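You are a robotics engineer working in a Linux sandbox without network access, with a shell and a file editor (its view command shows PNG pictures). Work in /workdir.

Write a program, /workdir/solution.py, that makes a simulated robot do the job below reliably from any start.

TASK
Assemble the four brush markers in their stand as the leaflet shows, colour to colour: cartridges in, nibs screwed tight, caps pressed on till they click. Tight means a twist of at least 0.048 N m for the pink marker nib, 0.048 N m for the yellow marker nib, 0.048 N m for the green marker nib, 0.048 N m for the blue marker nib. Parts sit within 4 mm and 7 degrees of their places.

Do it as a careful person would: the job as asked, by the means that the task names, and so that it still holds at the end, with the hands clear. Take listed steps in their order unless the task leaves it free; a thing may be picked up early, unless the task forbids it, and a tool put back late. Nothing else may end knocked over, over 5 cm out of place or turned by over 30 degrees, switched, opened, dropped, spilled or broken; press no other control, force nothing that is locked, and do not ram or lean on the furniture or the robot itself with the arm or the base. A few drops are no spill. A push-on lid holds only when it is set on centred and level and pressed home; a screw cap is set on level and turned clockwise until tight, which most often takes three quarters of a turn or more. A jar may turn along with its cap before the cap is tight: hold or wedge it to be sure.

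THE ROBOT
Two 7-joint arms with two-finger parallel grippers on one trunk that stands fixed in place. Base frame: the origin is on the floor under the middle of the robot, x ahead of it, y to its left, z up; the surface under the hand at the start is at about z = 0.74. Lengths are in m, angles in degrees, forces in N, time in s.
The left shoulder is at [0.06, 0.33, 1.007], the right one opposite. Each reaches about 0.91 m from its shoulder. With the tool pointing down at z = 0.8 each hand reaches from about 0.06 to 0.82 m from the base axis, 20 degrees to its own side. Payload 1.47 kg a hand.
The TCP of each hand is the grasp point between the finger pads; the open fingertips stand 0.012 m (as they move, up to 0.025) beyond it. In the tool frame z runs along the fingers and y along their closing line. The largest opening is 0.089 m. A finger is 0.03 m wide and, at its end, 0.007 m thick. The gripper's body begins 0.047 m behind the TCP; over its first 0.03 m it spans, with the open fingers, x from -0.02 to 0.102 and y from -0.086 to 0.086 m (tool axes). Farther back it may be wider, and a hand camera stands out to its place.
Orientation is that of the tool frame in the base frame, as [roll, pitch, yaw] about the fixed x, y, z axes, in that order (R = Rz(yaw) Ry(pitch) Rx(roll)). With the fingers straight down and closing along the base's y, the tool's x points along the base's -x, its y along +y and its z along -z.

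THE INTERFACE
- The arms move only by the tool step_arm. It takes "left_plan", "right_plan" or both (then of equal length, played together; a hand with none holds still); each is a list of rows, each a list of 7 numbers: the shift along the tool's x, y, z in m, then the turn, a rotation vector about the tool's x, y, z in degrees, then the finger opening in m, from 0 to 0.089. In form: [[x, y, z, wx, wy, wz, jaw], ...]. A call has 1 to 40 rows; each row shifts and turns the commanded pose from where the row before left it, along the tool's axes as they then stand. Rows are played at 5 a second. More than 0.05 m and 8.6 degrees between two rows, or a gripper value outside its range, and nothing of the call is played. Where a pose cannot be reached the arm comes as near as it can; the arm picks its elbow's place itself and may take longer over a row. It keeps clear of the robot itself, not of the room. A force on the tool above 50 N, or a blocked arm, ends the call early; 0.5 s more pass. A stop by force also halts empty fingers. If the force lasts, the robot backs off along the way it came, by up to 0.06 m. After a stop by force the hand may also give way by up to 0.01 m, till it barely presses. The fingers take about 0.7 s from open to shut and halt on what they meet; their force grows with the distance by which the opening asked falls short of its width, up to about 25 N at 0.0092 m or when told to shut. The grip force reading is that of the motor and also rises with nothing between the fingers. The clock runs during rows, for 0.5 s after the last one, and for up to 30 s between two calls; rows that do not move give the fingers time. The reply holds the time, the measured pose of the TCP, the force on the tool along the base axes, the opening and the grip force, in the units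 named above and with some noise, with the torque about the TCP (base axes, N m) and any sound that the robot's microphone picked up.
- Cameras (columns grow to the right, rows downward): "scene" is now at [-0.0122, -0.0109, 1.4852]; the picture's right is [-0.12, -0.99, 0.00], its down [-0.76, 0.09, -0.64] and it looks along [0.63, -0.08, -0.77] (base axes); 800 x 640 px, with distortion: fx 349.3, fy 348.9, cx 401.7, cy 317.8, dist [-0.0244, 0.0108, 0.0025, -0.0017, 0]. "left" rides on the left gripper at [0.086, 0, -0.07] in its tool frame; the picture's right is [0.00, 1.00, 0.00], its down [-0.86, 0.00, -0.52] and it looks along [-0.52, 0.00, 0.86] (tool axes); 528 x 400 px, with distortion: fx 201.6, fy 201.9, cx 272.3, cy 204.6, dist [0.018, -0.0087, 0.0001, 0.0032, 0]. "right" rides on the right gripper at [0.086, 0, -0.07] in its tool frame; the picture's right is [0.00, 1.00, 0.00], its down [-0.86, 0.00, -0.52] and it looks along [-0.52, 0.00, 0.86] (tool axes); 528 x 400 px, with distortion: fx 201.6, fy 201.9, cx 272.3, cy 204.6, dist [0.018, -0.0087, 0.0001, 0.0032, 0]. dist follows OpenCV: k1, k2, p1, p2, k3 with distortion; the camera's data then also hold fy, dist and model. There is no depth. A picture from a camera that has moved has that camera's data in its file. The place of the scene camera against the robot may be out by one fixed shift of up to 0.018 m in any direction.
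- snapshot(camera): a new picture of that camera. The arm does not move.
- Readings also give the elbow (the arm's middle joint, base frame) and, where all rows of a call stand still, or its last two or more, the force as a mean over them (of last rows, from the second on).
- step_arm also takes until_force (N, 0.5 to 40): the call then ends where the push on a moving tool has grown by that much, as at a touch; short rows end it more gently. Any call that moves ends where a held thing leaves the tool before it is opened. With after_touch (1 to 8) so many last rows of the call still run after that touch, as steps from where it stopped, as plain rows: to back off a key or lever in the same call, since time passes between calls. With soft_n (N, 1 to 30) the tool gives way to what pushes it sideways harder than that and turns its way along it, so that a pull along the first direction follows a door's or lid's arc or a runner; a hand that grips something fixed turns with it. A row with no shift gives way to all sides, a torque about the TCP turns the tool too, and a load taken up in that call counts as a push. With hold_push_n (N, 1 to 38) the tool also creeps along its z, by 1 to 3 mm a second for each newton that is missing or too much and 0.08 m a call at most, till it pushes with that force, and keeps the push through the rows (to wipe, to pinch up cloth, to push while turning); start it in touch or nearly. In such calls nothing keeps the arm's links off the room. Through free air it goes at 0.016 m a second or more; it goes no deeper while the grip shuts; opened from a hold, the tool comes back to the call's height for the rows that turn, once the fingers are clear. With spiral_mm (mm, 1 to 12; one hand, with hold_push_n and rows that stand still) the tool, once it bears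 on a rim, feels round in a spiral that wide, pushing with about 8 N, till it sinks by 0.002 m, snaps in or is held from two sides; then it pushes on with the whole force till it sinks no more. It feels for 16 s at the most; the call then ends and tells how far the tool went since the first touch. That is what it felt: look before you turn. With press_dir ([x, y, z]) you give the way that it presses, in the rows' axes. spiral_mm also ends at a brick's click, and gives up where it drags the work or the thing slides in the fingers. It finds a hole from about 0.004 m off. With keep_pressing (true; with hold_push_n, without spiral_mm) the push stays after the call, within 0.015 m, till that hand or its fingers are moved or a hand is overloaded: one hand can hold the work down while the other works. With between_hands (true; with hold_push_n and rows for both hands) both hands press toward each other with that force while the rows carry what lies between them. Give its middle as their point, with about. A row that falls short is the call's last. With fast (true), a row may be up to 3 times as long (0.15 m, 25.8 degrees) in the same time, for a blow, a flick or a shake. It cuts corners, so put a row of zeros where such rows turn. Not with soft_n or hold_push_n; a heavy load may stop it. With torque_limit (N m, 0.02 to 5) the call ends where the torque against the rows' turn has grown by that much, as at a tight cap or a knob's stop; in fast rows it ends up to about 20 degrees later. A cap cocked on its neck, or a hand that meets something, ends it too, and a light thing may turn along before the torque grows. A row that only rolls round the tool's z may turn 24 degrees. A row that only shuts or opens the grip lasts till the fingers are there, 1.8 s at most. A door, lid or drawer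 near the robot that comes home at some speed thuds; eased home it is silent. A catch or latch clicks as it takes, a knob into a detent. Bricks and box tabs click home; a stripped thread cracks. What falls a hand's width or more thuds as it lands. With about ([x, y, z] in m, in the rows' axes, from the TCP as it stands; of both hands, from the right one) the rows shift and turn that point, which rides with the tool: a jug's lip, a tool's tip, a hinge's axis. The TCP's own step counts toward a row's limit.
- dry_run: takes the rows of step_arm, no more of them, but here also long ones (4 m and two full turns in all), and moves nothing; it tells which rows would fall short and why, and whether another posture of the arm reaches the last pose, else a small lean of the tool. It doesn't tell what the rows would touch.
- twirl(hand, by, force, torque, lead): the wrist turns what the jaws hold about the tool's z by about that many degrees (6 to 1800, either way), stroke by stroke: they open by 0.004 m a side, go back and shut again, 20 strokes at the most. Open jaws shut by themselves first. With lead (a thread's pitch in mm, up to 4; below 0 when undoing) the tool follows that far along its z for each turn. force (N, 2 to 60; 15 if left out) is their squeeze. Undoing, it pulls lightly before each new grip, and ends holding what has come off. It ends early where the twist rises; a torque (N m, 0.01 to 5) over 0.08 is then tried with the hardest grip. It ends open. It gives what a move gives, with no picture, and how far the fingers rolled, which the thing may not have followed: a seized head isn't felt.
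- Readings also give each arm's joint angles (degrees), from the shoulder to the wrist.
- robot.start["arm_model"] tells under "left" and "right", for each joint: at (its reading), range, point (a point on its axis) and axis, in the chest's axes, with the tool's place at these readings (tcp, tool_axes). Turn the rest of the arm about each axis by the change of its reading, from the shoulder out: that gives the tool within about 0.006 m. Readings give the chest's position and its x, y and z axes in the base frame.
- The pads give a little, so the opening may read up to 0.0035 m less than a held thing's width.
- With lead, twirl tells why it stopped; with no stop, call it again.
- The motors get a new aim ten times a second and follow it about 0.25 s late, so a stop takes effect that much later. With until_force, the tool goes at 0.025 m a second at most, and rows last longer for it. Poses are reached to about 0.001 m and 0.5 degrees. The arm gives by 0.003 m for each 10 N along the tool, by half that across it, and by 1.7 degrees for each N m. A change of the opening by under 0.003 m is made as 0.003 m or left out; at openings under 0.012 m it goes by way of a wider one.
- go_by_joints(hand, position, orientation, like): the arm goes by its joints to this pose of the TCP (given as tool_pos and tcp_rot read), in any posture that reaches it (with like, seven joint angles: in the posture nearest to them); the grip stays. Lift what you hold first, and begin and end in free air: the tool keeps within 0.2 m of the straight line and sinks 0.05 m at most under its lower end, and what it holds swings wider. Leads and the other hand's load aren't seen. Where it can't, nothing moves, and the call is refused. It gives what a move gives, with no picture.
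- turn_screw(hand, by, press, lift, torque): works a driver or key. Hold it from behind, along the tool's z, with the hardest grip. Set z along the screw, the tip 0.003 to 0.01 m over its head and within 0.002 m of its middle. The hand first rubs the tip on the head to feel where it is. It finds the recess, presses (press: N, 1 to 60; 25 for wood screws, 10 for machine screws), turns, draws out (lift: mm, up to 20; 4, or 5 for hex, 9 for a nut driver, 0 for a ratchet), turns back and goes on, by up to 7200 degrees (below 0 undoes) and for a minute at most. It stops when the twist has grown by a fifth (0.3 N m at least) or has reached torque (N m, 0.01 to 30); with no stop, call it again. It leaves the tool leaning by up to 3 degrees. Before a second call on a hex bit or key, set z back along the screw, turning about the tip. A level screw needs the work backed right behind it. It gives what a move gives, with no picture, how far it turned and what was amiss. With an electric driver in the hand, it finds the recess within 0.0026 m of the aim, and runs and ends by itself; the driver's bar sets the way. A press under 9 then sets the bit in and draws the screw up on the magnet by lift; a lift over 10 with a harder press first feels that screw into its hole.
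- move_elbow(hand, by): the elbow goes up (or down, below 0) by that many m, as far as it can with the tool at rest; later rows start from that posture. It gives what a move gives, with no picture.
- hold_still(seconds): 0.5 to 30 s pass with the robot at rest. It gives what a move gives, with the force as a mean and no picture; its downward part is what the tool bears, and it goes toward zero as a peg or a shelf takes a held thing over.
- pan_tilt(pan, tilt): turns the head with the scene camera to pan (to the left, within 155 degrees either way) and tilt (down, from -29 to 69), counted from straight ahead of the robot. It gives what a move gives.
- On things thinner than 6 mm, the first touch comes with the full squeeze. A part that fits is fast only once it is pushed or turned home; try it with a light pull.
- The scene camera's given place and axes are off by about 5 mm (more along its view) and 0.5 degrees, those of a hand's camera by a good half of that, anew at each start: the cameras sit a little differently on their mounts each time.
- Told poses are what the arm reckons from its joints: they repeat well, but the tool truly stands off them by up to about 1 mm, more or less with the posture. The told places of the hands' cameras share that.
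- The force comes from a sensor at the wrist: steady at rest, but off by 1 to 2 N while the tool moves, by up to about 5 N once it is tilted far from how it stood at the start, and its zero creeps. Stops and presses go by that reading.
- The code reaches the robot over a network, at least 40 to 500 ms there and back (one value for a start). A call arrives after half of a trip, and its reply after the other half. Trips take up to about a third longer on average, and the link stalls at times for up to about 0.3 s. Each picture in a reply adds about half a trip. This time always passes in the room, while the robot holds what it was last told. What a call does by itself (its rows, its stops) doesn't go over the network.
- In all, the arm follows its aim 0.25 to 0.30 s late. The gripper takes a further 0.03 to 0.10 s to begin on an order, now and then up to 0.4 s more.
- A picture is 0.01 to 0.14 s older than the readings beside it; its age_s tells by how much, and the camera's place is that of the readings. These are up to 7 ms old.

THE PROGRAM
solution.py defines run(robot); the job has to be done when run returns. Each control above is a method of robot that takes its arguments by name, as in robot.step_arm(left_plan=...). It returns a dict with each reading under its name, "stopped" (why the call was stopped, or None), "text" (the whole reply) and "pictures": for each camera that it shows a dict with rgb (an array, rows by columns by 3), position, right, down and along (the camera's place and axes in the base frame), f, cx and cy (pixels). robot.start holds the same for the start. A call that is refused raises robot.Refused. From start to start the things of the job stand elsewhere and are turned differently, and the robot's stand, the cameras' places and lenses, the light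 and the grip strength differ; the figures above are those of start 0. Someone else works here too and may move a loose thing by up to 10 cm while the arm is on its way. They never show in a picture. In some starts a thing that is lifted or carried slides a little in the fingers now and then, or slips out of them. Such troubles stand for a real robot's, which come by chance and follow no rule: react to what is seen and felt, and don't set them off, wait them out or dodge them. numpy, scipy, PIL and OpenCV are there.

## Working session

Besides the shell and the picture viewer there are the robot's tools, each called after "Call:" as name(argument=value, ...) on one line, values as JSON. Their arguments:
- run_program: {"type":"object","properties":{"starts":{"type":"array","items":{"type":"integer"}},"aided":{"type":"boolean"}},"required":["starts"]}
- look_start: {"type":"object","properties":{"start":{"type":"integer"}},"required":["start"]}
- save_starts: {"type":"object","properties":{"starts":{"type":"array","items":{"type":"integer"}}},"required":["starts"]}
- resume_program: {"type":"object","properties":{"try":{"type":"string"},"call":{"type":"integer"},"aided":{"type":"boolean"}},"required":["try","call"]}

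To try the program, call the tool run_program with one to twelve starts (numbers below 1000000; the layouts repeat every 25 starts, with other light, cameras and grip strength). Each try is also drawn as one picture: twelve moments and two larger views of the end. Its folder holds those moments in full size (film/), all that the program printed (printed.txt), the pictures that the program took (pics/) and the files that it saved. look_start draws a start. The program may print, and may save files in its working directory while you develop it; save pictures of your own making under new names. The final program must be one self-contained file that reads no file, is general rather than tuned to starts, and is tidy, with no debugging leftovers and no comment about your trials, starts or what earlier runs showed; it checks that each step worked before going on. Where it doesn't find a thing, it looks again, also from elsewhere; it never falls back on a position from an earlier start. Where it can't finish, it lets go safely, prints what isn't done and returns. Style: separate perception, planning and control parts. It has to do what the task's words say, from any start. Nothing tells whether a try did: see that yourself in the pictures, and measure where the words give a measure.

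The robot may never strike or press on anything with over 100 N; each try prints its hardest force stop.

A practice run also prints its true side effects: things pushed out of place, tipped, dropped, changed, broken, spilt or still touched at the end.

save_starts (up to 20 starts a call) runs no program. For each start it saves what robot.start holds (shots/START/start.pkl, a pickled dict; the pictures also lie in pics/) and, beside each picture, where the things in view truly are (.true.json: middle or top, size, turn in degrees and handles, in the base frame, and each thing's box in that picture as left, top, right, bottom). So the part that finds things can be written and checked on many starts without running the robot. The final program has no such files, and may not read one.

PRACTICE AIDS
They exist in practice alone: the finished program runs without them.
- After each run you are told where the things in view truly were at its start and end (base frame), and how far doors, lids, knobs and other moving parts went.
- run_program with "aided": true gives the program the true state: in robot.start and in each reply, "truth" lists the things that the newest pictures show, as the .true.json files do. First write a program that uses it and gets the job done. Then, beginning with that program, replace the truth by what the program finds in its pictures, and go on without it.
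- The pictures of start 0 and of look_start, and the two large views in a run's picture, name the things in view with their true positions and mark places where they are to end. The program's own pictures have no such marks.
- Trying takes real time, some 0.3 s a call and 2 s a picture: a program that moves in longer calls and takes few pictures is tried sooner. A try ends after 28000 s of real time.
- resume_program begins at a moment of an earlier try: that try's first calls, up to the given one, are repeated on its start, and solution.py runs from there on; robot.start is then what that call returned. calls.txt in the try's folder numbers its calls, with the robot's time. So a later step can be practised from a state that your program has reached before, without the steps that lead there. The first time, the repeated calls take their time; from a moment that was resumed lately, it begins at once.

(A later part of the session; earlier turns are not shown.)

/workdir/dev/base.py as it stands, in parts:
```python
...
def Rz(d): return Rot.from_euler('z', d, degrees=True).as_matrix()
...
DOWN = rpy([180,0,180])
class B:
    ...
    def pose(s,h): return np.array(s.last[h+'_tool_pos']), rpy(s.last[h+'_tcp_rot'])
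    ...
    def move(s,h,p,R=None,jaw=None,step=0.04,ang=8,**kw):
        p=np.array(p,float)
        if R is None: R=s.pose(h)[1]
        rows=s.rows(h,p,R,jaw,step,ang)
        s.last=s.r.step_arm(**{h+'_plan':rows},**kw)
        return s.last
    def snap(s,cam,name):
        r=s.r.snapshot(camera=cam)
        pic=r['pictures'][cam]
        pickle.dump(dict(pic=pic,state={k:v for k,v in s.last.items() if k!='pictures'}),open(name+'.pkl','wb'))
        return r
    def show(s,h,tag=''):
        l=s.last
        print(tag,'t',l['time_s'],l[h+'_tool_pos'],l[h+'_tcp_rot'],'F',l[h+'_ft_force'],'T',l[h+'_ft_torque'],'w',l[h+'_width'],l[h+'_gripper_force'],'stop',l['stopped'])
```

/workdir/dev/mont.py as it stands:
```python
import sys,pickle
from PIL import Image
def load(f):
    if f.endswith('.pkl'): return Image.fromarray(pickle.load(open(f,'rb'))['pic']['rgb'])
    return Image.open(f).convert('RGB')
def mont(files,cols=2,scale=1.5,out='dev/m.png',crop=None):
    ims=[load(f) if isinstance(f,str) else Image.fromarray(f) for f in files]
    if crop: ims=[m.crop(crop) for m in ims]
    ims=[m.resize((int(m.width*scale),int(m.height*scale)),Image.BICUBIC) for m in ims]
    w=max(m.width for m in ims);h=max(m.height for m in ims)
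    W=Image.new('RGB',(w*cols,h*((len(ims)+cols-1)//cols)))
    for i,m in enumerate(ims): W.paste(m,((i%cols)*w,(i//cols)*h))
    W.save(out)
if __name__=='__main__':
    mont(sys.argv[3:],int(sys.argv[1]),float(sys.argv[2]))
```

View /workdir/dev/m2.png

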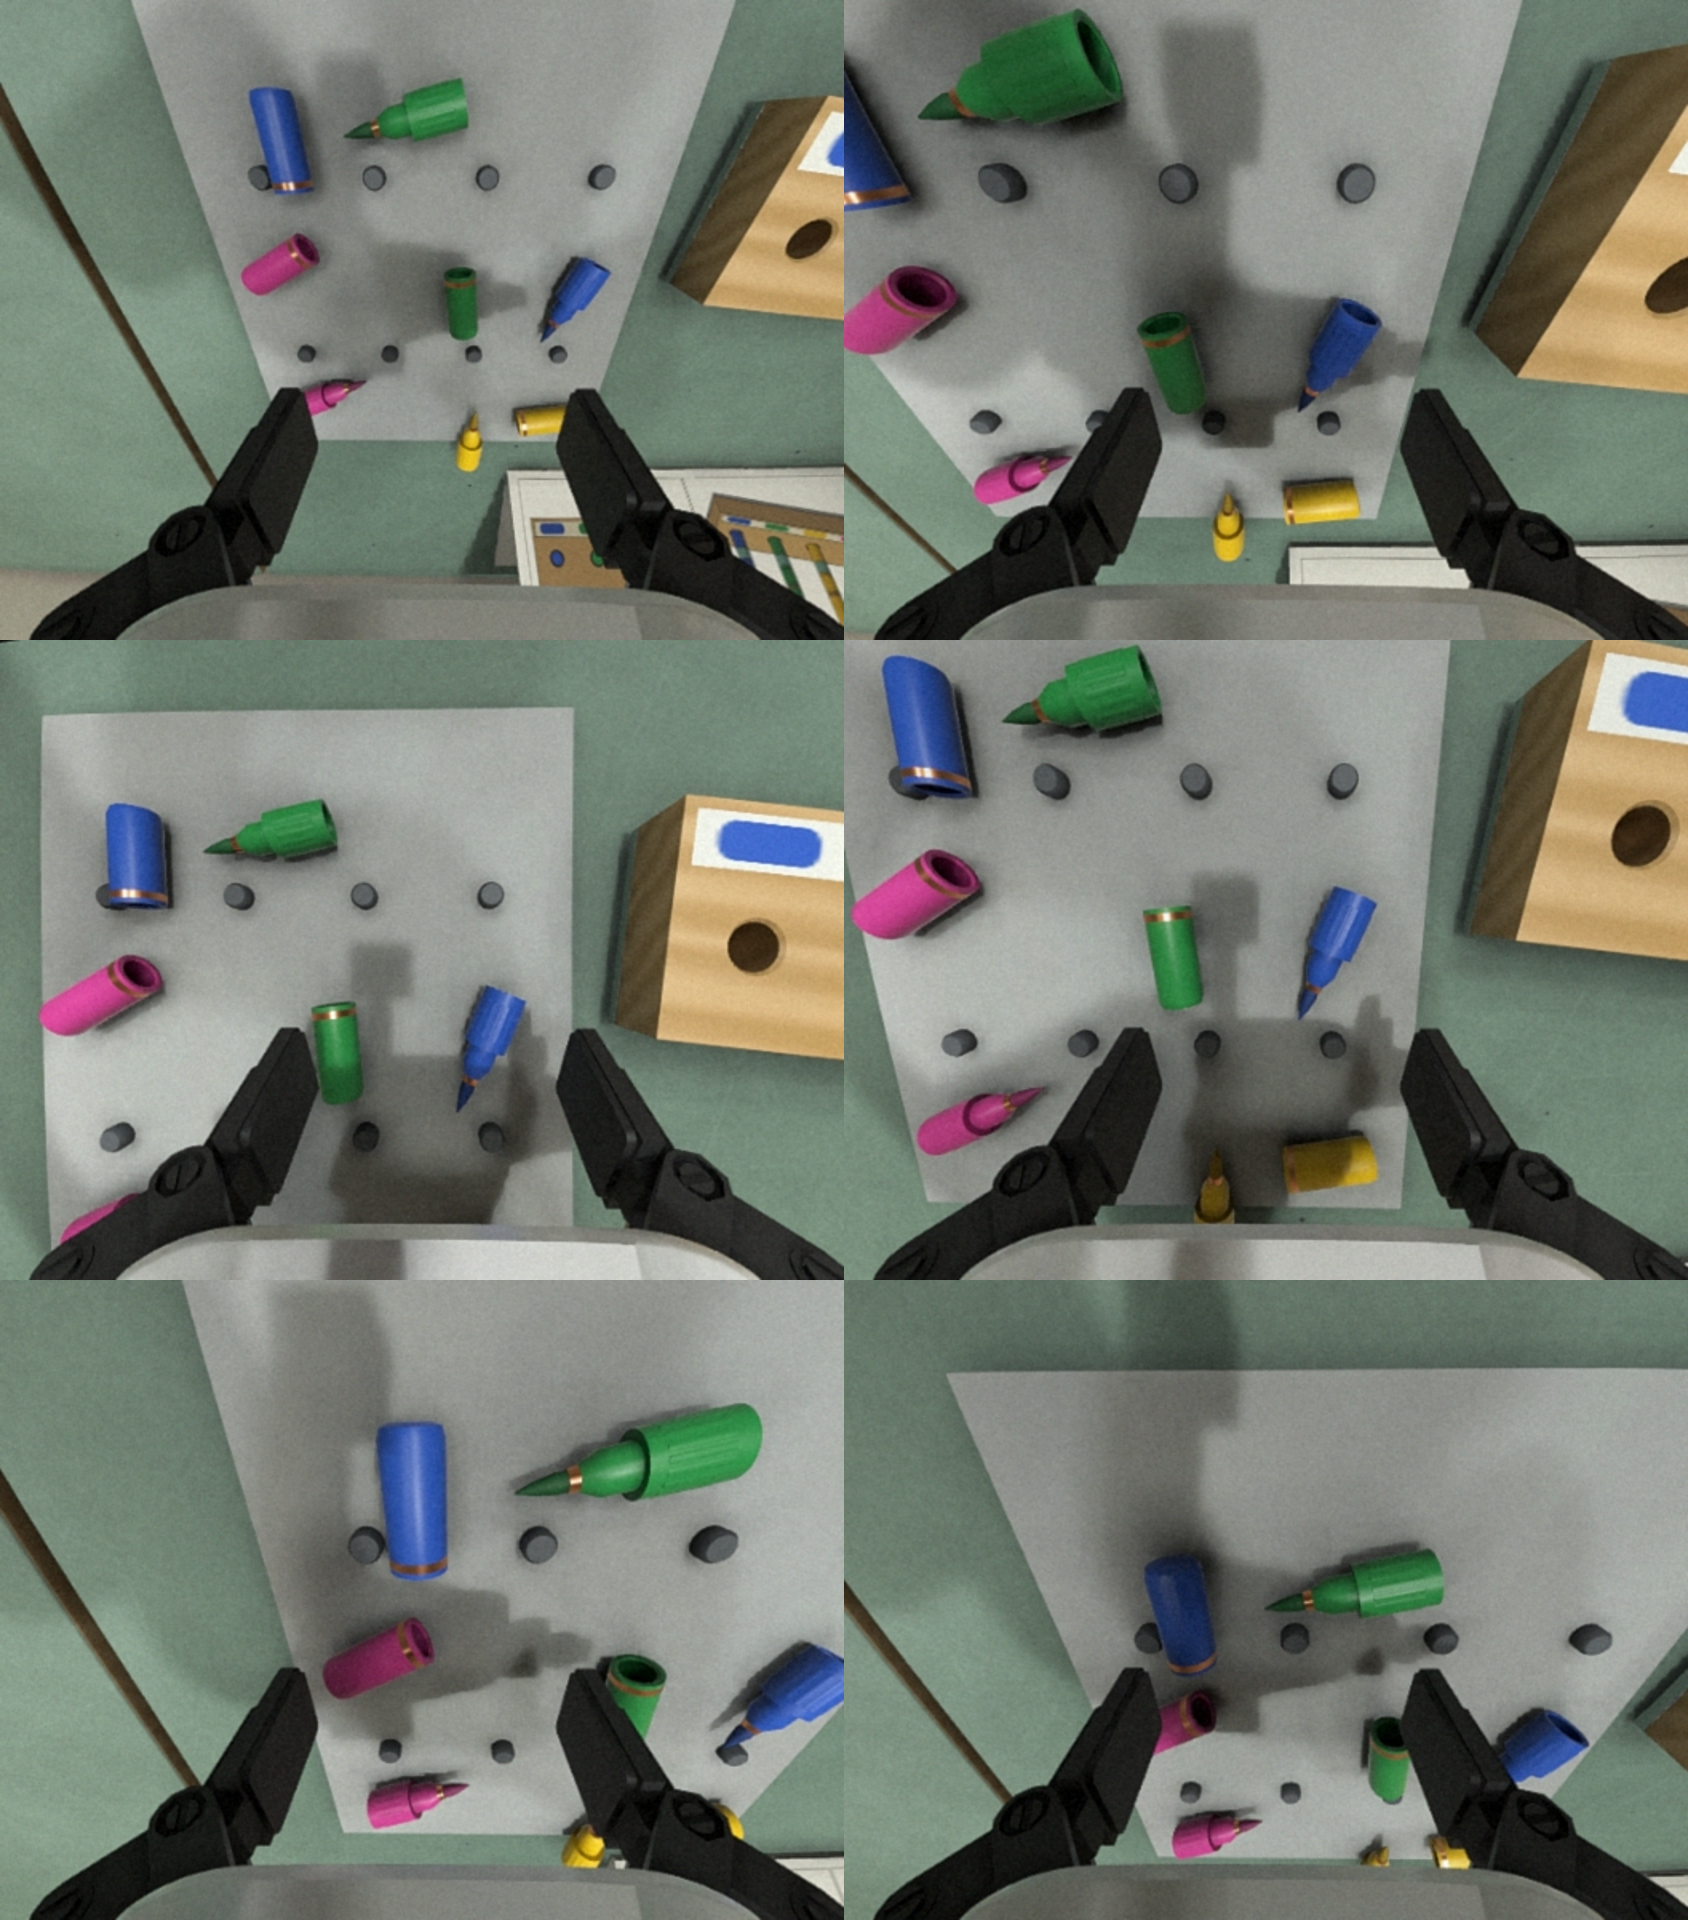

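View /workdir/dev/m.png

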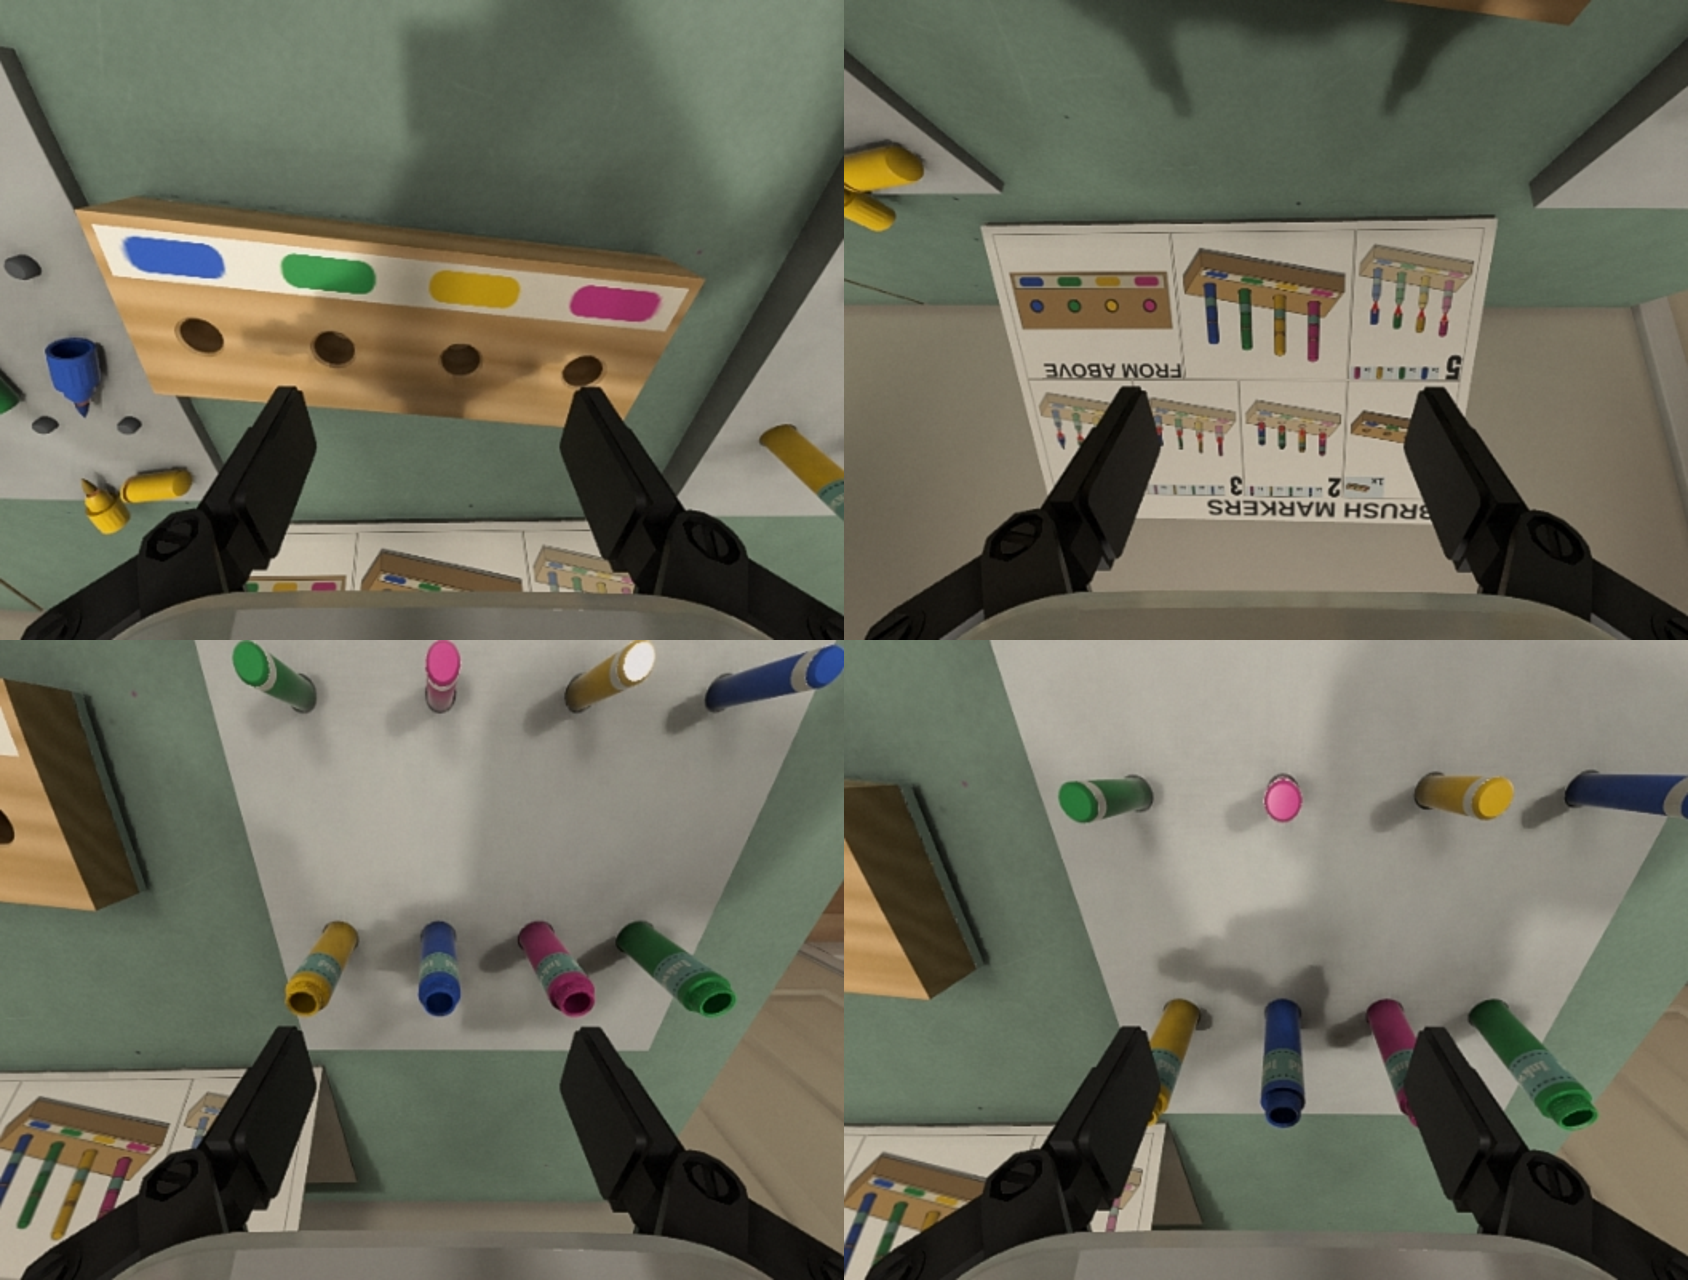

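```bash
cd /workdir; cat > dev/cam.py <<'E'
import numpy as np, cv2, pickle
class Cam:
    def __init__(s,p):
        s.rgb=p['rgb']; s.o=np.array(p['position'],float)
        R=np.array([p['right'],p['down'],p['along']],float).T
        u,_,vt=np.linalg.svd(R); s.R=u@vt
        s.K=np.array([[p['f'],0,p['cx']],[0,p['fy'],p['cy']],[0,0,1]]); s.d=np.array(p['dist'],float)
    def proj(s,P):
        P=np.asarray(P,float); q=(P.reshape(-1,3)-s.o)@s.R
        return cv2.projectPoints(q,np.zeros(3),np.zeros(3),s.K,s.d)[0].reshape(P.shape[:-1]+(2,))
    def ray(s,uv):
        n=cv2.undistortPoints(np.asarray(uv,float).reshape(-1,1,2),s.K,s.d).reshape(-1,2)
        return np.c_[n,np.ones(len(n))]@s.R.T
    def onz(s,uv,z):
        r=s.ray(uv); return s.o+r*((z-s.o[2])/r[:,2])[:,None]
    def plane(s,o,ex,ey,xr,yr,res):
        X,Y=np.meshgrid(np.arange(xr[0],xr[1],res),np.arange(yr[0],yr[1],res))
        P=np.array(o)+X[...,None]*np.array(ex)+Y[...,None]*np.array(ey)
        uv=s.proj(P).astype(np.float32)
        return cv2.remap(s.rgb,uv[...,0],uv[...,1],cv2.INTER_CUBIC)
def ld(f): return Cam(pickle.load(open(f,'rb'))['pic'])
def grid(im,res,xr,yr,step=0.005):
    im=im.copy()
    for x in np.arange(np.ceil(xr[0]/step),xr[1]/step):
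        u=int(round((x*step-xr[0])/res)); 
        im[::4,min(u,im.shape[1]-1)]=(255,255,255) if x else (255,0,0)
        if x%2==0: cv2.putText(im,str(int(x*step*1000)),(u+1,10),0,0.35,(255,255,0),1)
    for y in np.arange(np.ceil(yr[0]/step),yr[1]/step):
        v=int(round((y*step-yr[0])/res)); im[min(v,im.shape[0]-1),::4]=(255,255,255) if y else (255,0,0)
        if y%2==0: cv2.putText(im,str(int(y*step*1000)),(0,v-1),0,0.35,(255,255,0),1)
    return im
def side(c,p,a,xr=(-.04,.04),yr=(-.016,.016),res=0.0001):
    a=np.array(a,float); v=np.array(p)-c.o; n=np.cross(v,a); n/=np.linalg.norm(n)
    return grid(c.plane(p,a,n,xr,yr,res),res,xr,yr)
E
cat > dev/t.py <<'E'
import sys; sys.path.insert(0,'dev')
from cam import *; from mont import mont
D='runs/003_start0/'
u=lambda d:[np.cos(np.radians(d)),np.sin(np.radians(d)),0]
ims=[side(ld(D+'r5.pkl'),[.468,-.378,.759],u(-82)),side(ld(D+'r4.pkl'),[.565,-.346,.759],u(10)),side(ld(D+'r4.pkl'),[.566,-.28,.759],u(-29)),side(ld(D+'r6.pkl'),[.468,-.378,.759],u(-82))]
c=ld(D+'l1.pkl'); xr=(-.14,.14);yr=(-.055,.055)
ims.append(grid(c.plane([.522,-.08,.778],u(-96),u(174),xr,yr,.00035),.00035,xr,yr,0.01))
c=ld(D+'r3.pkl'); 
ims.append(grid(c.plane([.522,-.08,.778],u(-96),u(174),(.06,.14),(-.035,.0),.0001),.0001,(.06,.14),(-.035,0),0.005))
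ims.append(side(ld(D+'l5.pkl'),[.608,.225,.785],[0,0,1],xr=(-.03,.05)))
ims.append(side(ld(D+'l4.pkl'),[.493,.285,.775],[0,0,1]))
mont(ims,2,1)
E
python3 dev/t.py
```

```text
(no output)
```

View /workdir/dev/m.png

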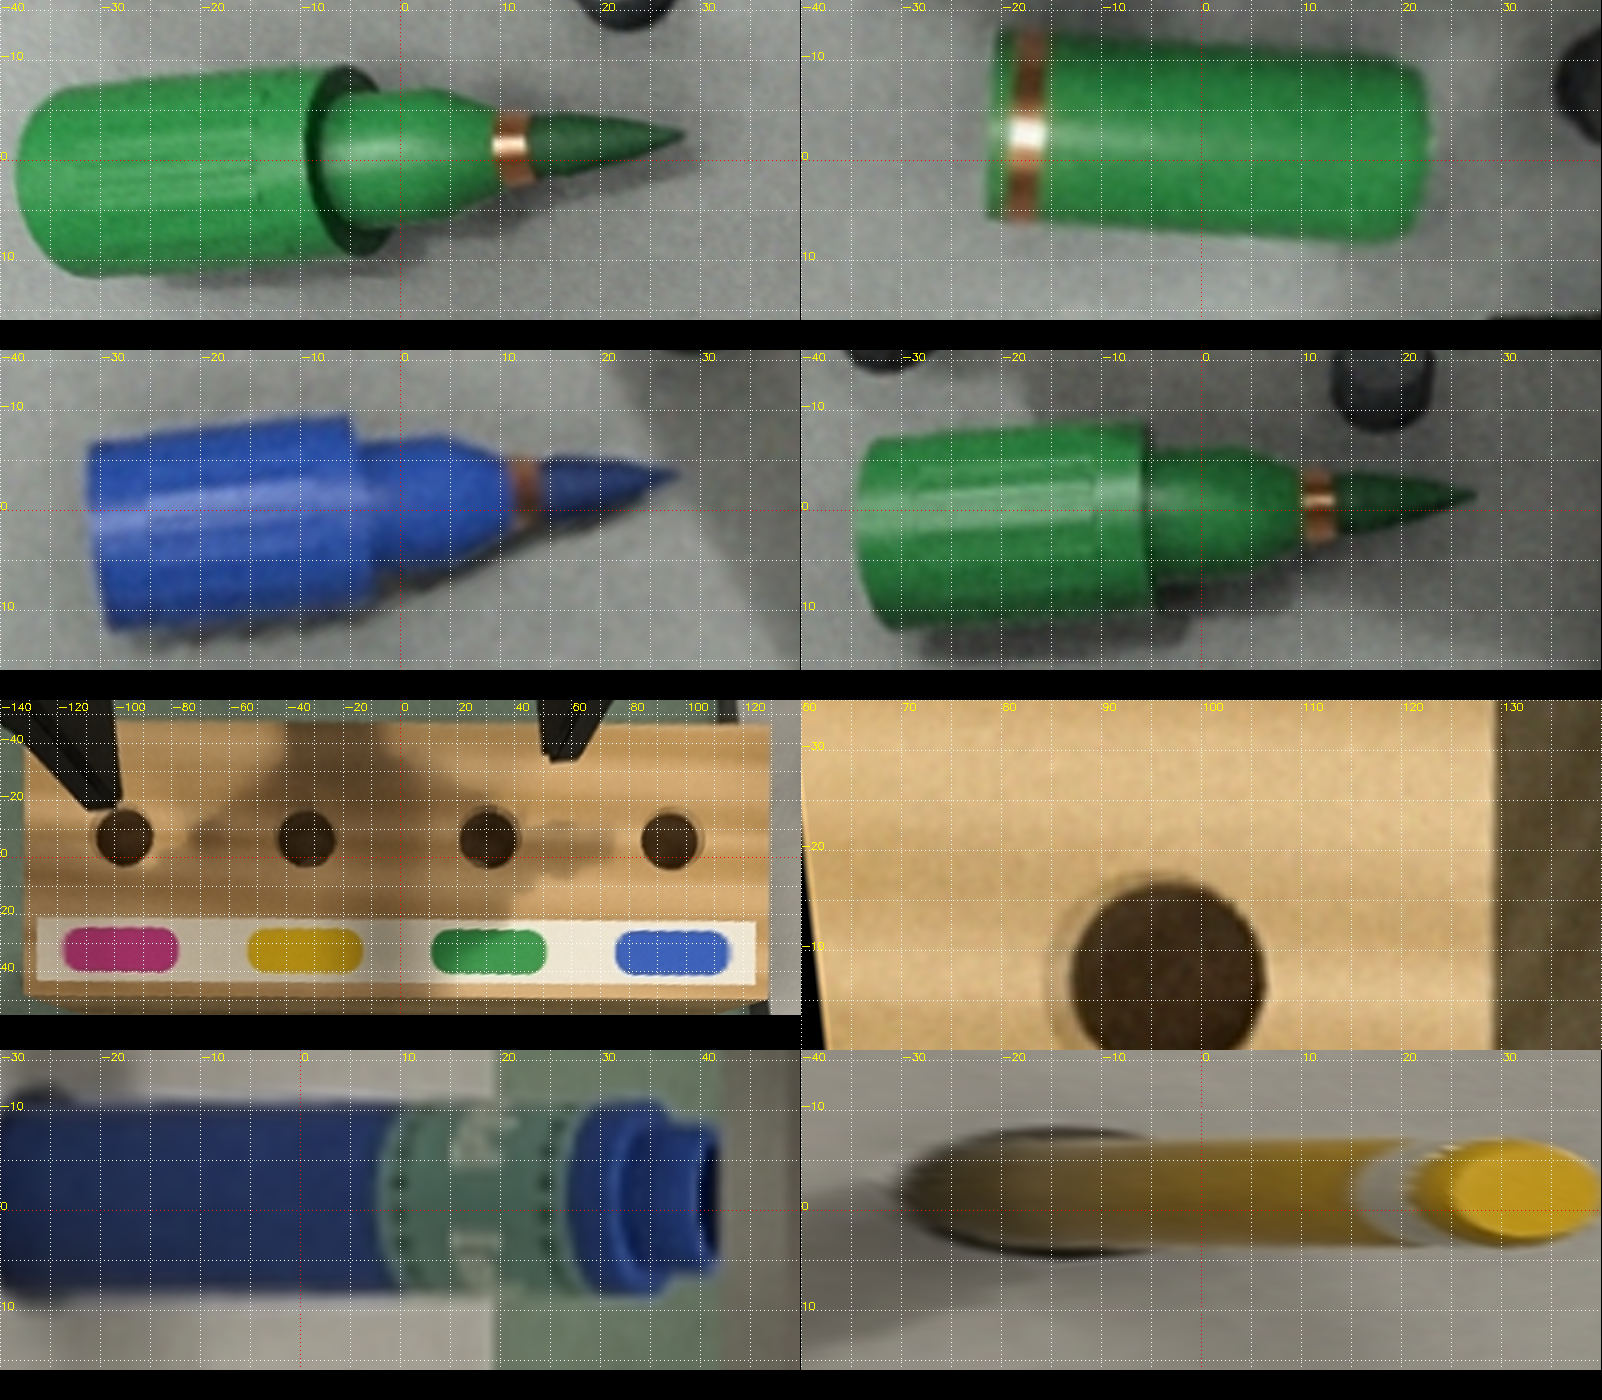

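```bash
cd /workdir; cat dev/base.py > solution.py; cat >> solution.py <<'E'
def run(robot):
    b=B(robot); h='left'
    print(robot.start['truth'].keys() if isinstance(robot.start['truth'],dict) else robot.start['truth'][0])
    u=np.array([np.cos(np.radians(-96)),np.sin(np.radians(-96)),0]); back=np.array([-u[1],u[0],0])
    hole=np.array([.522,-.08,0])-0.032*u+0.006*back; Z=np.array([0,0,1.])
    b.move('right',[0.4,-0.4,1.05],DOWN)
    b.move(h,[0.608,0.165,0.90],DOWN,0.04); b.show(h)
    b.move(h,[0.608,0.165,0.82],DOWN,step=0.01); b.show(h); b.snap(h,'a0')
    b.move(h,[0.608,0.165,0.82],DOWN,0.0); b.show(h,'shut'); b.snap(h,'a1')
    b.move(h,[0.608,0.165,0.89],DOWN,step=0.01); b.show(h); b.snap(h,'a2')
    b.move(h,hole+0.87*Z,DOWN); b.move(h,hole+0.862*Z,DOWN); b.show(h); b.snap(h,'a3')
    r=b.move(h,hole+0.80*Z,DOWN,step=0.004,until_force=8); b.show(h,'in'); print(r['text'][:300])
    for i in range(3):
        p,R=b.pose(h)
        r=b.move(h,p-0.03*Z,DOWN,step=0.002,until_force=8); b.show(h,'in'); print(r['stopped'],[k for k in r if 'sound' in k])
        if b.last['left_ft_force'][2]>20: break
    b.snap(h,'a4')
    p,R=b.pose(h)
    b.move(h,p,DOWN,0.04); b.move(h,p,DOWN,0.0); b.last=robot.hold_still(seconds=1); b.show(h,'regrip')
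    for a in [3,6,10,20,30,20,0,-20]:
        b.move(h,p,DOWN@Rz(a),ang=3); b.show(h,'turn %d'%a); b.last=robot.hold_still(seconds=1); b.show(h,'   still')
    b.snap(h,'a5')
    r=robot.step_arm(left_plan=[[0,0,0,0,0,3,0]]*15,torque_limit=0.03); b.last=r; b.show(h,'tl')
    b.move(h,p,b.pose(h)[1],0.04); b.move(h,p+0.08*Z,DOWN); r=b.snap(h,'a6'); print([t for t in r['truth'] if 'yellow marker barrel' in t['name']])
    b.move(h,[0.493,0.285,0.90],DOWN,0.03); b.move(h,[0.493,0.285,0.815],DOWN,step=0.01); b.move(h,[0.493,0.285,0.815],DOWN,0); b.show(h,'cart')
    b.move(h,[0.493,0.285,0.92],DOWN,step=0.01); b.snap(h,'a7')
    b.move(h,hole+0.92*Z,DOWN); b.move(h,hole+0.91*Z,DOWN);b.show(h); b.snap(h,'a8')
    r=b.move(h,hole+0.82*Z,DOWN,step=0.004,until_force=5); b.show(h,'in');  b.snap(h,'a9')
    p,R=b.pose(h)
    b.move(h,p,R,0.04); b.move(h,p+0.03*Z,DOWN); r=b.snap(h,'a10'); print([t for t in r['truth'] if 'yellow' in t['name']])
E
```

```text
(no output)
```

Call:
run_program(starts=[0], aided=true)

```text
start 0: the program ran to its end; ended at 75 s after 53 calls; force stops 0; side effects: none; picture: runs/004_start0/film.png
truly, at the start (base frame, m): marker stand middle [0.522, -0.08, 0.759], turned -96.0 degrees; pink marker barrel middle [0.608, 0.285, 0.785], turned -90.0 degrees; pink ink cartridge middle [0.493, 0.225, 0.775], turned -90.0 degrees; yellow marker barrel middle [0.608, 0.165, 0.785], turned -90.0 degrees; yellow ink cartridge middle [0.493, 0.285, 0.775], turned -90.0 degrees; green marker barrel middle [0.608, 0.345, 0.785], turned -90.0 degrees; green ink cartridge middle [0.493, 0.165, 0.775], turned -90.0 degrees; blue marker barrel middle [0.608, 0.225, 0.785], turned -90.0 degrees; blue ink cartridge middle [0.493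, 0.345, 0.775], turned -90.0 degrees; pink marker nib middle [0.64, -0.439, 0.759], turned 115.0 degrees; pink marker cap middle [0.54, -0.454, 0.759], turned 120.0 degrees; yellow marker nib middle [0.688, -0.333, 0.759], turned 179.0 degrees; yellow marker cap middle [0.667, -0.275, 0.759], turned -84.0 degrees; green marker nib middle [0.468, -0.378, 0.759], turned -82.0 degrees; green marker cap middle [0.565, -0.346, 0.759], turned -170.0 degrees; blue marker nib middle [0.566, -0.28, 0.759], turned -29.0 degrees
truly, at the end (base frame, m): marker stand middle [0.522, -0.08, 0.759], turned -96.0 degrees; pink marker barrel middle [0.608, 0.285, 0.785], turned -90.0 degrees; pink ink cartridge middle [0.493, 0.225, 0.775], turned -90.0 degrees; yellow marker barrel middle [0.647, -0.021, 0.75], turned -77.0 degrees; yellow ink cartridge middle [0.531, -0.049, 0.783], turned -91.0 degrees; green marker barrel middle [0.608, 0.345, 0.785], turned -90.0 degrees; green ink cartridge middle [0.493, 0.165, 0.775], turned -90.0 degrees; blue marker barrel middle [0.608, 0.225, 0.785], turned -90.0 degrees; blue ink cartridge middle [0.493, 0.345, 0.775], turned -90.0 degrees; pink marker nib middle [0.64, -0.439, 0.759], turned 115.0 degrees; pink marker cap middle [0.54, -0.454, 0.759], turned 120.0 degrees; yellow marker nib middle [0.688, -0.333, 0.759], turned 179.0 degrees; yellow marker cap middle [0.667, -0.275, 0.759], turned -84.0 degrees; green marker nib middle [0.468, -0.378, 0.759], turned -82.0 degrees; green marker cap middle [0.565, -0.346, 0.759], turned -170.0 degrees; blue marker nib middle [0.566, -0.28, 0.759], turned -29.0 degrees
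one
   still t 34.3 [0.5317, -0.05, 0.8536] [-179.9, 0.0, 159.7] F [0.0, 0.0, 0.3] T [0.0, -0.01, 0.01] w 0.0 18.4 stop None
turn 30 t 35.7 [0.5303, -0.0496, 0.8537] [-179.9, 0.1, 150.3] F [0.0, 0.3, 0.1] T [-0.05, 0.0, 0.01] w 0.0 18.9 stop None
   still t 37.3 [0.5303, -0.0495, 0.8538] [-180.0, 0.1, 150.3] F [0.1, 0.3, 0.0] T [-0.05, 0.01, 0.0] w 0.0 18.6 stop None
turn 20 t 38.7 [0.5314, -0.049, 0.8536] [180.0, 0.0, 159.9] F [0.0, 0.1, 0.2] T [0.0, 0.01, 0.0] w 0.0 18.8 stop None
   still t 40.3 [0.5314, -0.049, 0.8535] [180.0, 0.1, 159.9] F [0.1, 0.1, 0.0] T [-0.01, 0.02, 0.01] w 0.0 18.9 stop None
turn 0 t 42.4 [0.5306, -0.0498, 0.8531] [-180.0, -0.3, 179.9] F [0.1, 0.0, 0.3] T [0.0, 0.02, 0.0] w 0.0 18.5 stop None
   still t 44.0 [0.5308, -0.0497, 0.8533] [-180.0, -0.3, 179.8] F [0.1, 0.1, 0.2] T [-0.01, 0.02, 0.0] w 0.0 19.0 stop None
turn -20 t 46.0 [0.5314, -0.0495, 0.8535] [-179.9, 0.0, -159.7] F [0.1, 0.2, 0.1] T [-0.02, 0.02, 0.01] w 0.0 18.8 stop None
   still t 47.6 [0.5312, -0.0498, 0.8534] [-179.9, 0.0, -159.8] F [0.2, 0.2, 0.1] T [-0.03, 0.02, 0.0] w 0.0 18.9 stop None
tl t 51.8 [0.5309, -0.0493, 0.8533] [-180.0, 0.1, 155.2] F [0.1, 0.1, 0.0] T [-0.01, 0.01, 0.01] w 0.0 18.9 stop None
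[{'name': 'yellow marker barrel', 'centre': [0.647, -0.021, 0.75], 'size': [0.02, 0.02, 0.083], 'yaw': -77.0, 'tilt': 90, 'foot_top_z': [0.736, 0.763]}]
cart t 60.6 [0.4928, 0.2847, 0.8154] [179.6, 0.1, -179.7] F [-1.6, 0.5, 0.1] T [0.01, 0.13, 0.01] w 0.0109 24.8 stop None
 t 66.8 [0.5313, -0.0481, 0.9109] [-179.8, -0.1, 180.0] F [0.0, 0.4, 0.2] T [-0.07, -0.01, 0.0] w 0.0109 25.2 stop None
in t 72.5 [0.5319, -0.0488, 0.8228] [-179.9, -0.1, 180.0] F [0.1, 0.2, 0.7] T [-0.03, 0.0, 0.0] w 0.0109 24.6 stop stopped in row 23 (left hand): the force on the tool changed by as much as was asked; the commanded pose now lies on the row's line, as far along as the tool got
[{'name': 'yellow marker barrel', 'centre': [0.647, -0.021, 0.75], 'size': [0.02, 0.02, 0.083], 'yaw': -77.0, 'tilt': 90, 'foot_top_z': [0.736, 0.763]}, {'name': 'yellow ink cartridge', 'centre': [0.531, -0.049, 0.783], 'size': [0.011, 0.011, 0.062], 'yaw': -91.0, 'tilt': 0, 'foot_top_z': [0.752, 0.814]}, {'name': 'yellow marker nib', 'centre': [0.688, -0.333, 0.759], 'size': [0.02, 0.02, 0.059], 'yaw': 179.0, 'tilt': 90, 'foot_top_z': [0.749, 0.769]}, {'name': 'yellow marker cap', 'centre': [0.667, -0.275, 0.759], 'size': [0.02, 0.02, 0.043], 'yaw': -84.0, 'tilt': 90, 'foot_top_z': [0.749, 0.769]}]
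```

```bash
cd /workdir; head -32 runs/004_start0/printed.txt | grep -v '^left\|^right' | cut -c1-330; python3 dev/mont.py 3 1.0 runs/004_start0/{a0,a1,a2,a3,a4,a8}.pkl
```

```text
{'name': 'marker stand', 'centre': [0.522, -0.08, 0.759], 'size': [0.26, 0.096, 0.038], 'yaw': -96.0, 'tilt': 0, 'foot_top_z': [0.74, 0.778]}
 t 3.3 [0.6081, 0.1648, 0.9] [180.0, -0.1, -179.9] F [-0.2, -0.2, -0.1] T [0.02, -0.04, 0.0] w 0.04 0.0 stop None
 t 5.7 [0.6071, 0.1645, 0.8201] [179.9, 0.0, -179.9] F [0.1, 0.2, 0.1] T [-0.04, 0.01, 0.0] w 0.04 0.2 stop None
shut t 7.2 [0.6082, 0.1649, 0.8198] [179.9, 0.0, -179.9] F [0.0, 0.4, 0.1] T [-0.01, 0.0, 0.0] w 0.0195 25.1 stop None
 t 9.6 [0.6081, 0.1652, 0.8898] [-179.9, 0.1, 179.8] F [0.2, 0.2, -0.2] T [-0.03, 0.03, 0.0] w 0.0195 24.9 stop None
 t 12.4 [0.5305, -0.0502, 0.8616] [-179.9, -0.3, 179.8] F [0.1, 0.2, 0.2] T [-0.04, 0.01, 0.0] w 0.0195 25.1 stop None
in t 14.3 [0.5312, -0.049, 0.8535] [-179.9, -0.3, 179.8] F [0.6, 0.2, 1.0] T [-0.01, -0.04, 0.01] w 0.0195 25.0 stop stopped in row 6 (left hand): the force on the tool changed by as much as was asked; the commanded pose now lies on the row's line, as far along as the tool got
time_s: 14.3

in t 15.9 [0.5312, -0.0495, 0.8535] [-179.9, -0.3, 179.8] F [0.7, 0.2, 0.9] T [-0.03, -0.04, 0.01] w 0.0195 25.2 stop stopped in row 5 (left hand): the force on the tool changed by as much as was asked; the commanded pose now lies on the row's line, as far along as the tool got
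stopped in row 5 (left hand): the force on the tool changed by as much as was asked; the commanded pose now lies on the row's line, as far along as the tool got []
in t 17.5 [0.5311, -0.0496, 0.8535] [-179.8, 0.3, -179.7] F [0.3, 0.5, 0.9] T [-0.02, -0.04, 0.0] w 0.0195 25.2 stop stopped in row 5 (left hand): the force on the tool changed by as much as was asked; the commanded pose now lies on the row's line, as far along as the tool got
stopped in row 5 (left hand): the force on the tool changed by as much as was asked; the commanded pose now lies on the row's line, as far along as the tool got []
in t 19.0 [0.5311, -0.0496, 0.8535] [-179.8, 0.3, -179.7] F [0.5, 0.3, 0.9] T [-0.03, -0.06, 0.01] w 0.0195 24.7 stop stopped in row 5 (left hand): the force on the tool changed by as much as was asked; the commanded pose now lies on the row's line, as far along as the tool got
stopped in row 5 (left hand): the force on the tool changed by as much as was asked; the commanded pose now lies on the row's line, as far along as the tool got []
regrip t 23.5 [0.5313, -0.0497, 0.8534] [-179.9, -0.3, 179.8] F [0.1, 0.1, 0.3] T [-0.02, 0.01, 0.0] w 0.0 18.6 stop None
turn 3 t 24.3 [0.5312, -0.0499, 0.8535] [-179.8, 0.2, 177.2] F [0.2, 0.1, 0.1] T [-0.01, 0.04, 0.01] w 0.0 18.9 stop None
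   still t 25.9 [0.5312, -0.0497, 0.8534] [-179.9, 0.2, 177.3] F [0.2, 0.2, 0.1] T [-0.02, 0.03, 0.01] w 0.0 18.2 stop None
turn 6 t 26.9 [0.5308, -0.0494, 0.853] [179.8, -0.1, 174.1] F [0.1, 0.2, -0.1] T [-0.03, 0.01, 0.0] w 0.0 18.5 stop None
   still t 28.6 [0.5311, -0.0494, 0.8534] [179.9, 0.0, 174.1] F [0.1, 0.2, 0.1] T [-0.03, 0.01, 0.0] w 0.0 19.0 stop None
turn 10 t 29.6 [0.531, -0.0494, 0.8535] [179.8, 0.0, 170.0] F [0.1, 0.1, -0.1] T [-0.03, 0.02, 0.0] w 0.0 18.4 stop None
   still t 31.2 [0.5311, -0.0494, 0.8536] [179.8, 0.0, 170.0] F [0.2, 0.2, 0.1] T [-0.04, 0.03, 0.0] w 0.0 18.7 stop None
turn 20 t 32.7 [0.5314, -0.0502, 0.8537] [-179.9, 0.0, 159.6] F [0.0, 0.0, 0.1] T [-0.01, 0.0, 0.01] w 0.0 18.5 stop None
   still t 34.3 [0.5317, -0.05, 0.8536] [-179.9, 0.0, 159.7] F [0.0, 0.0, 0.3] T [0.0, -0.01, 0.01] w 0.0 18.4 stop None
```

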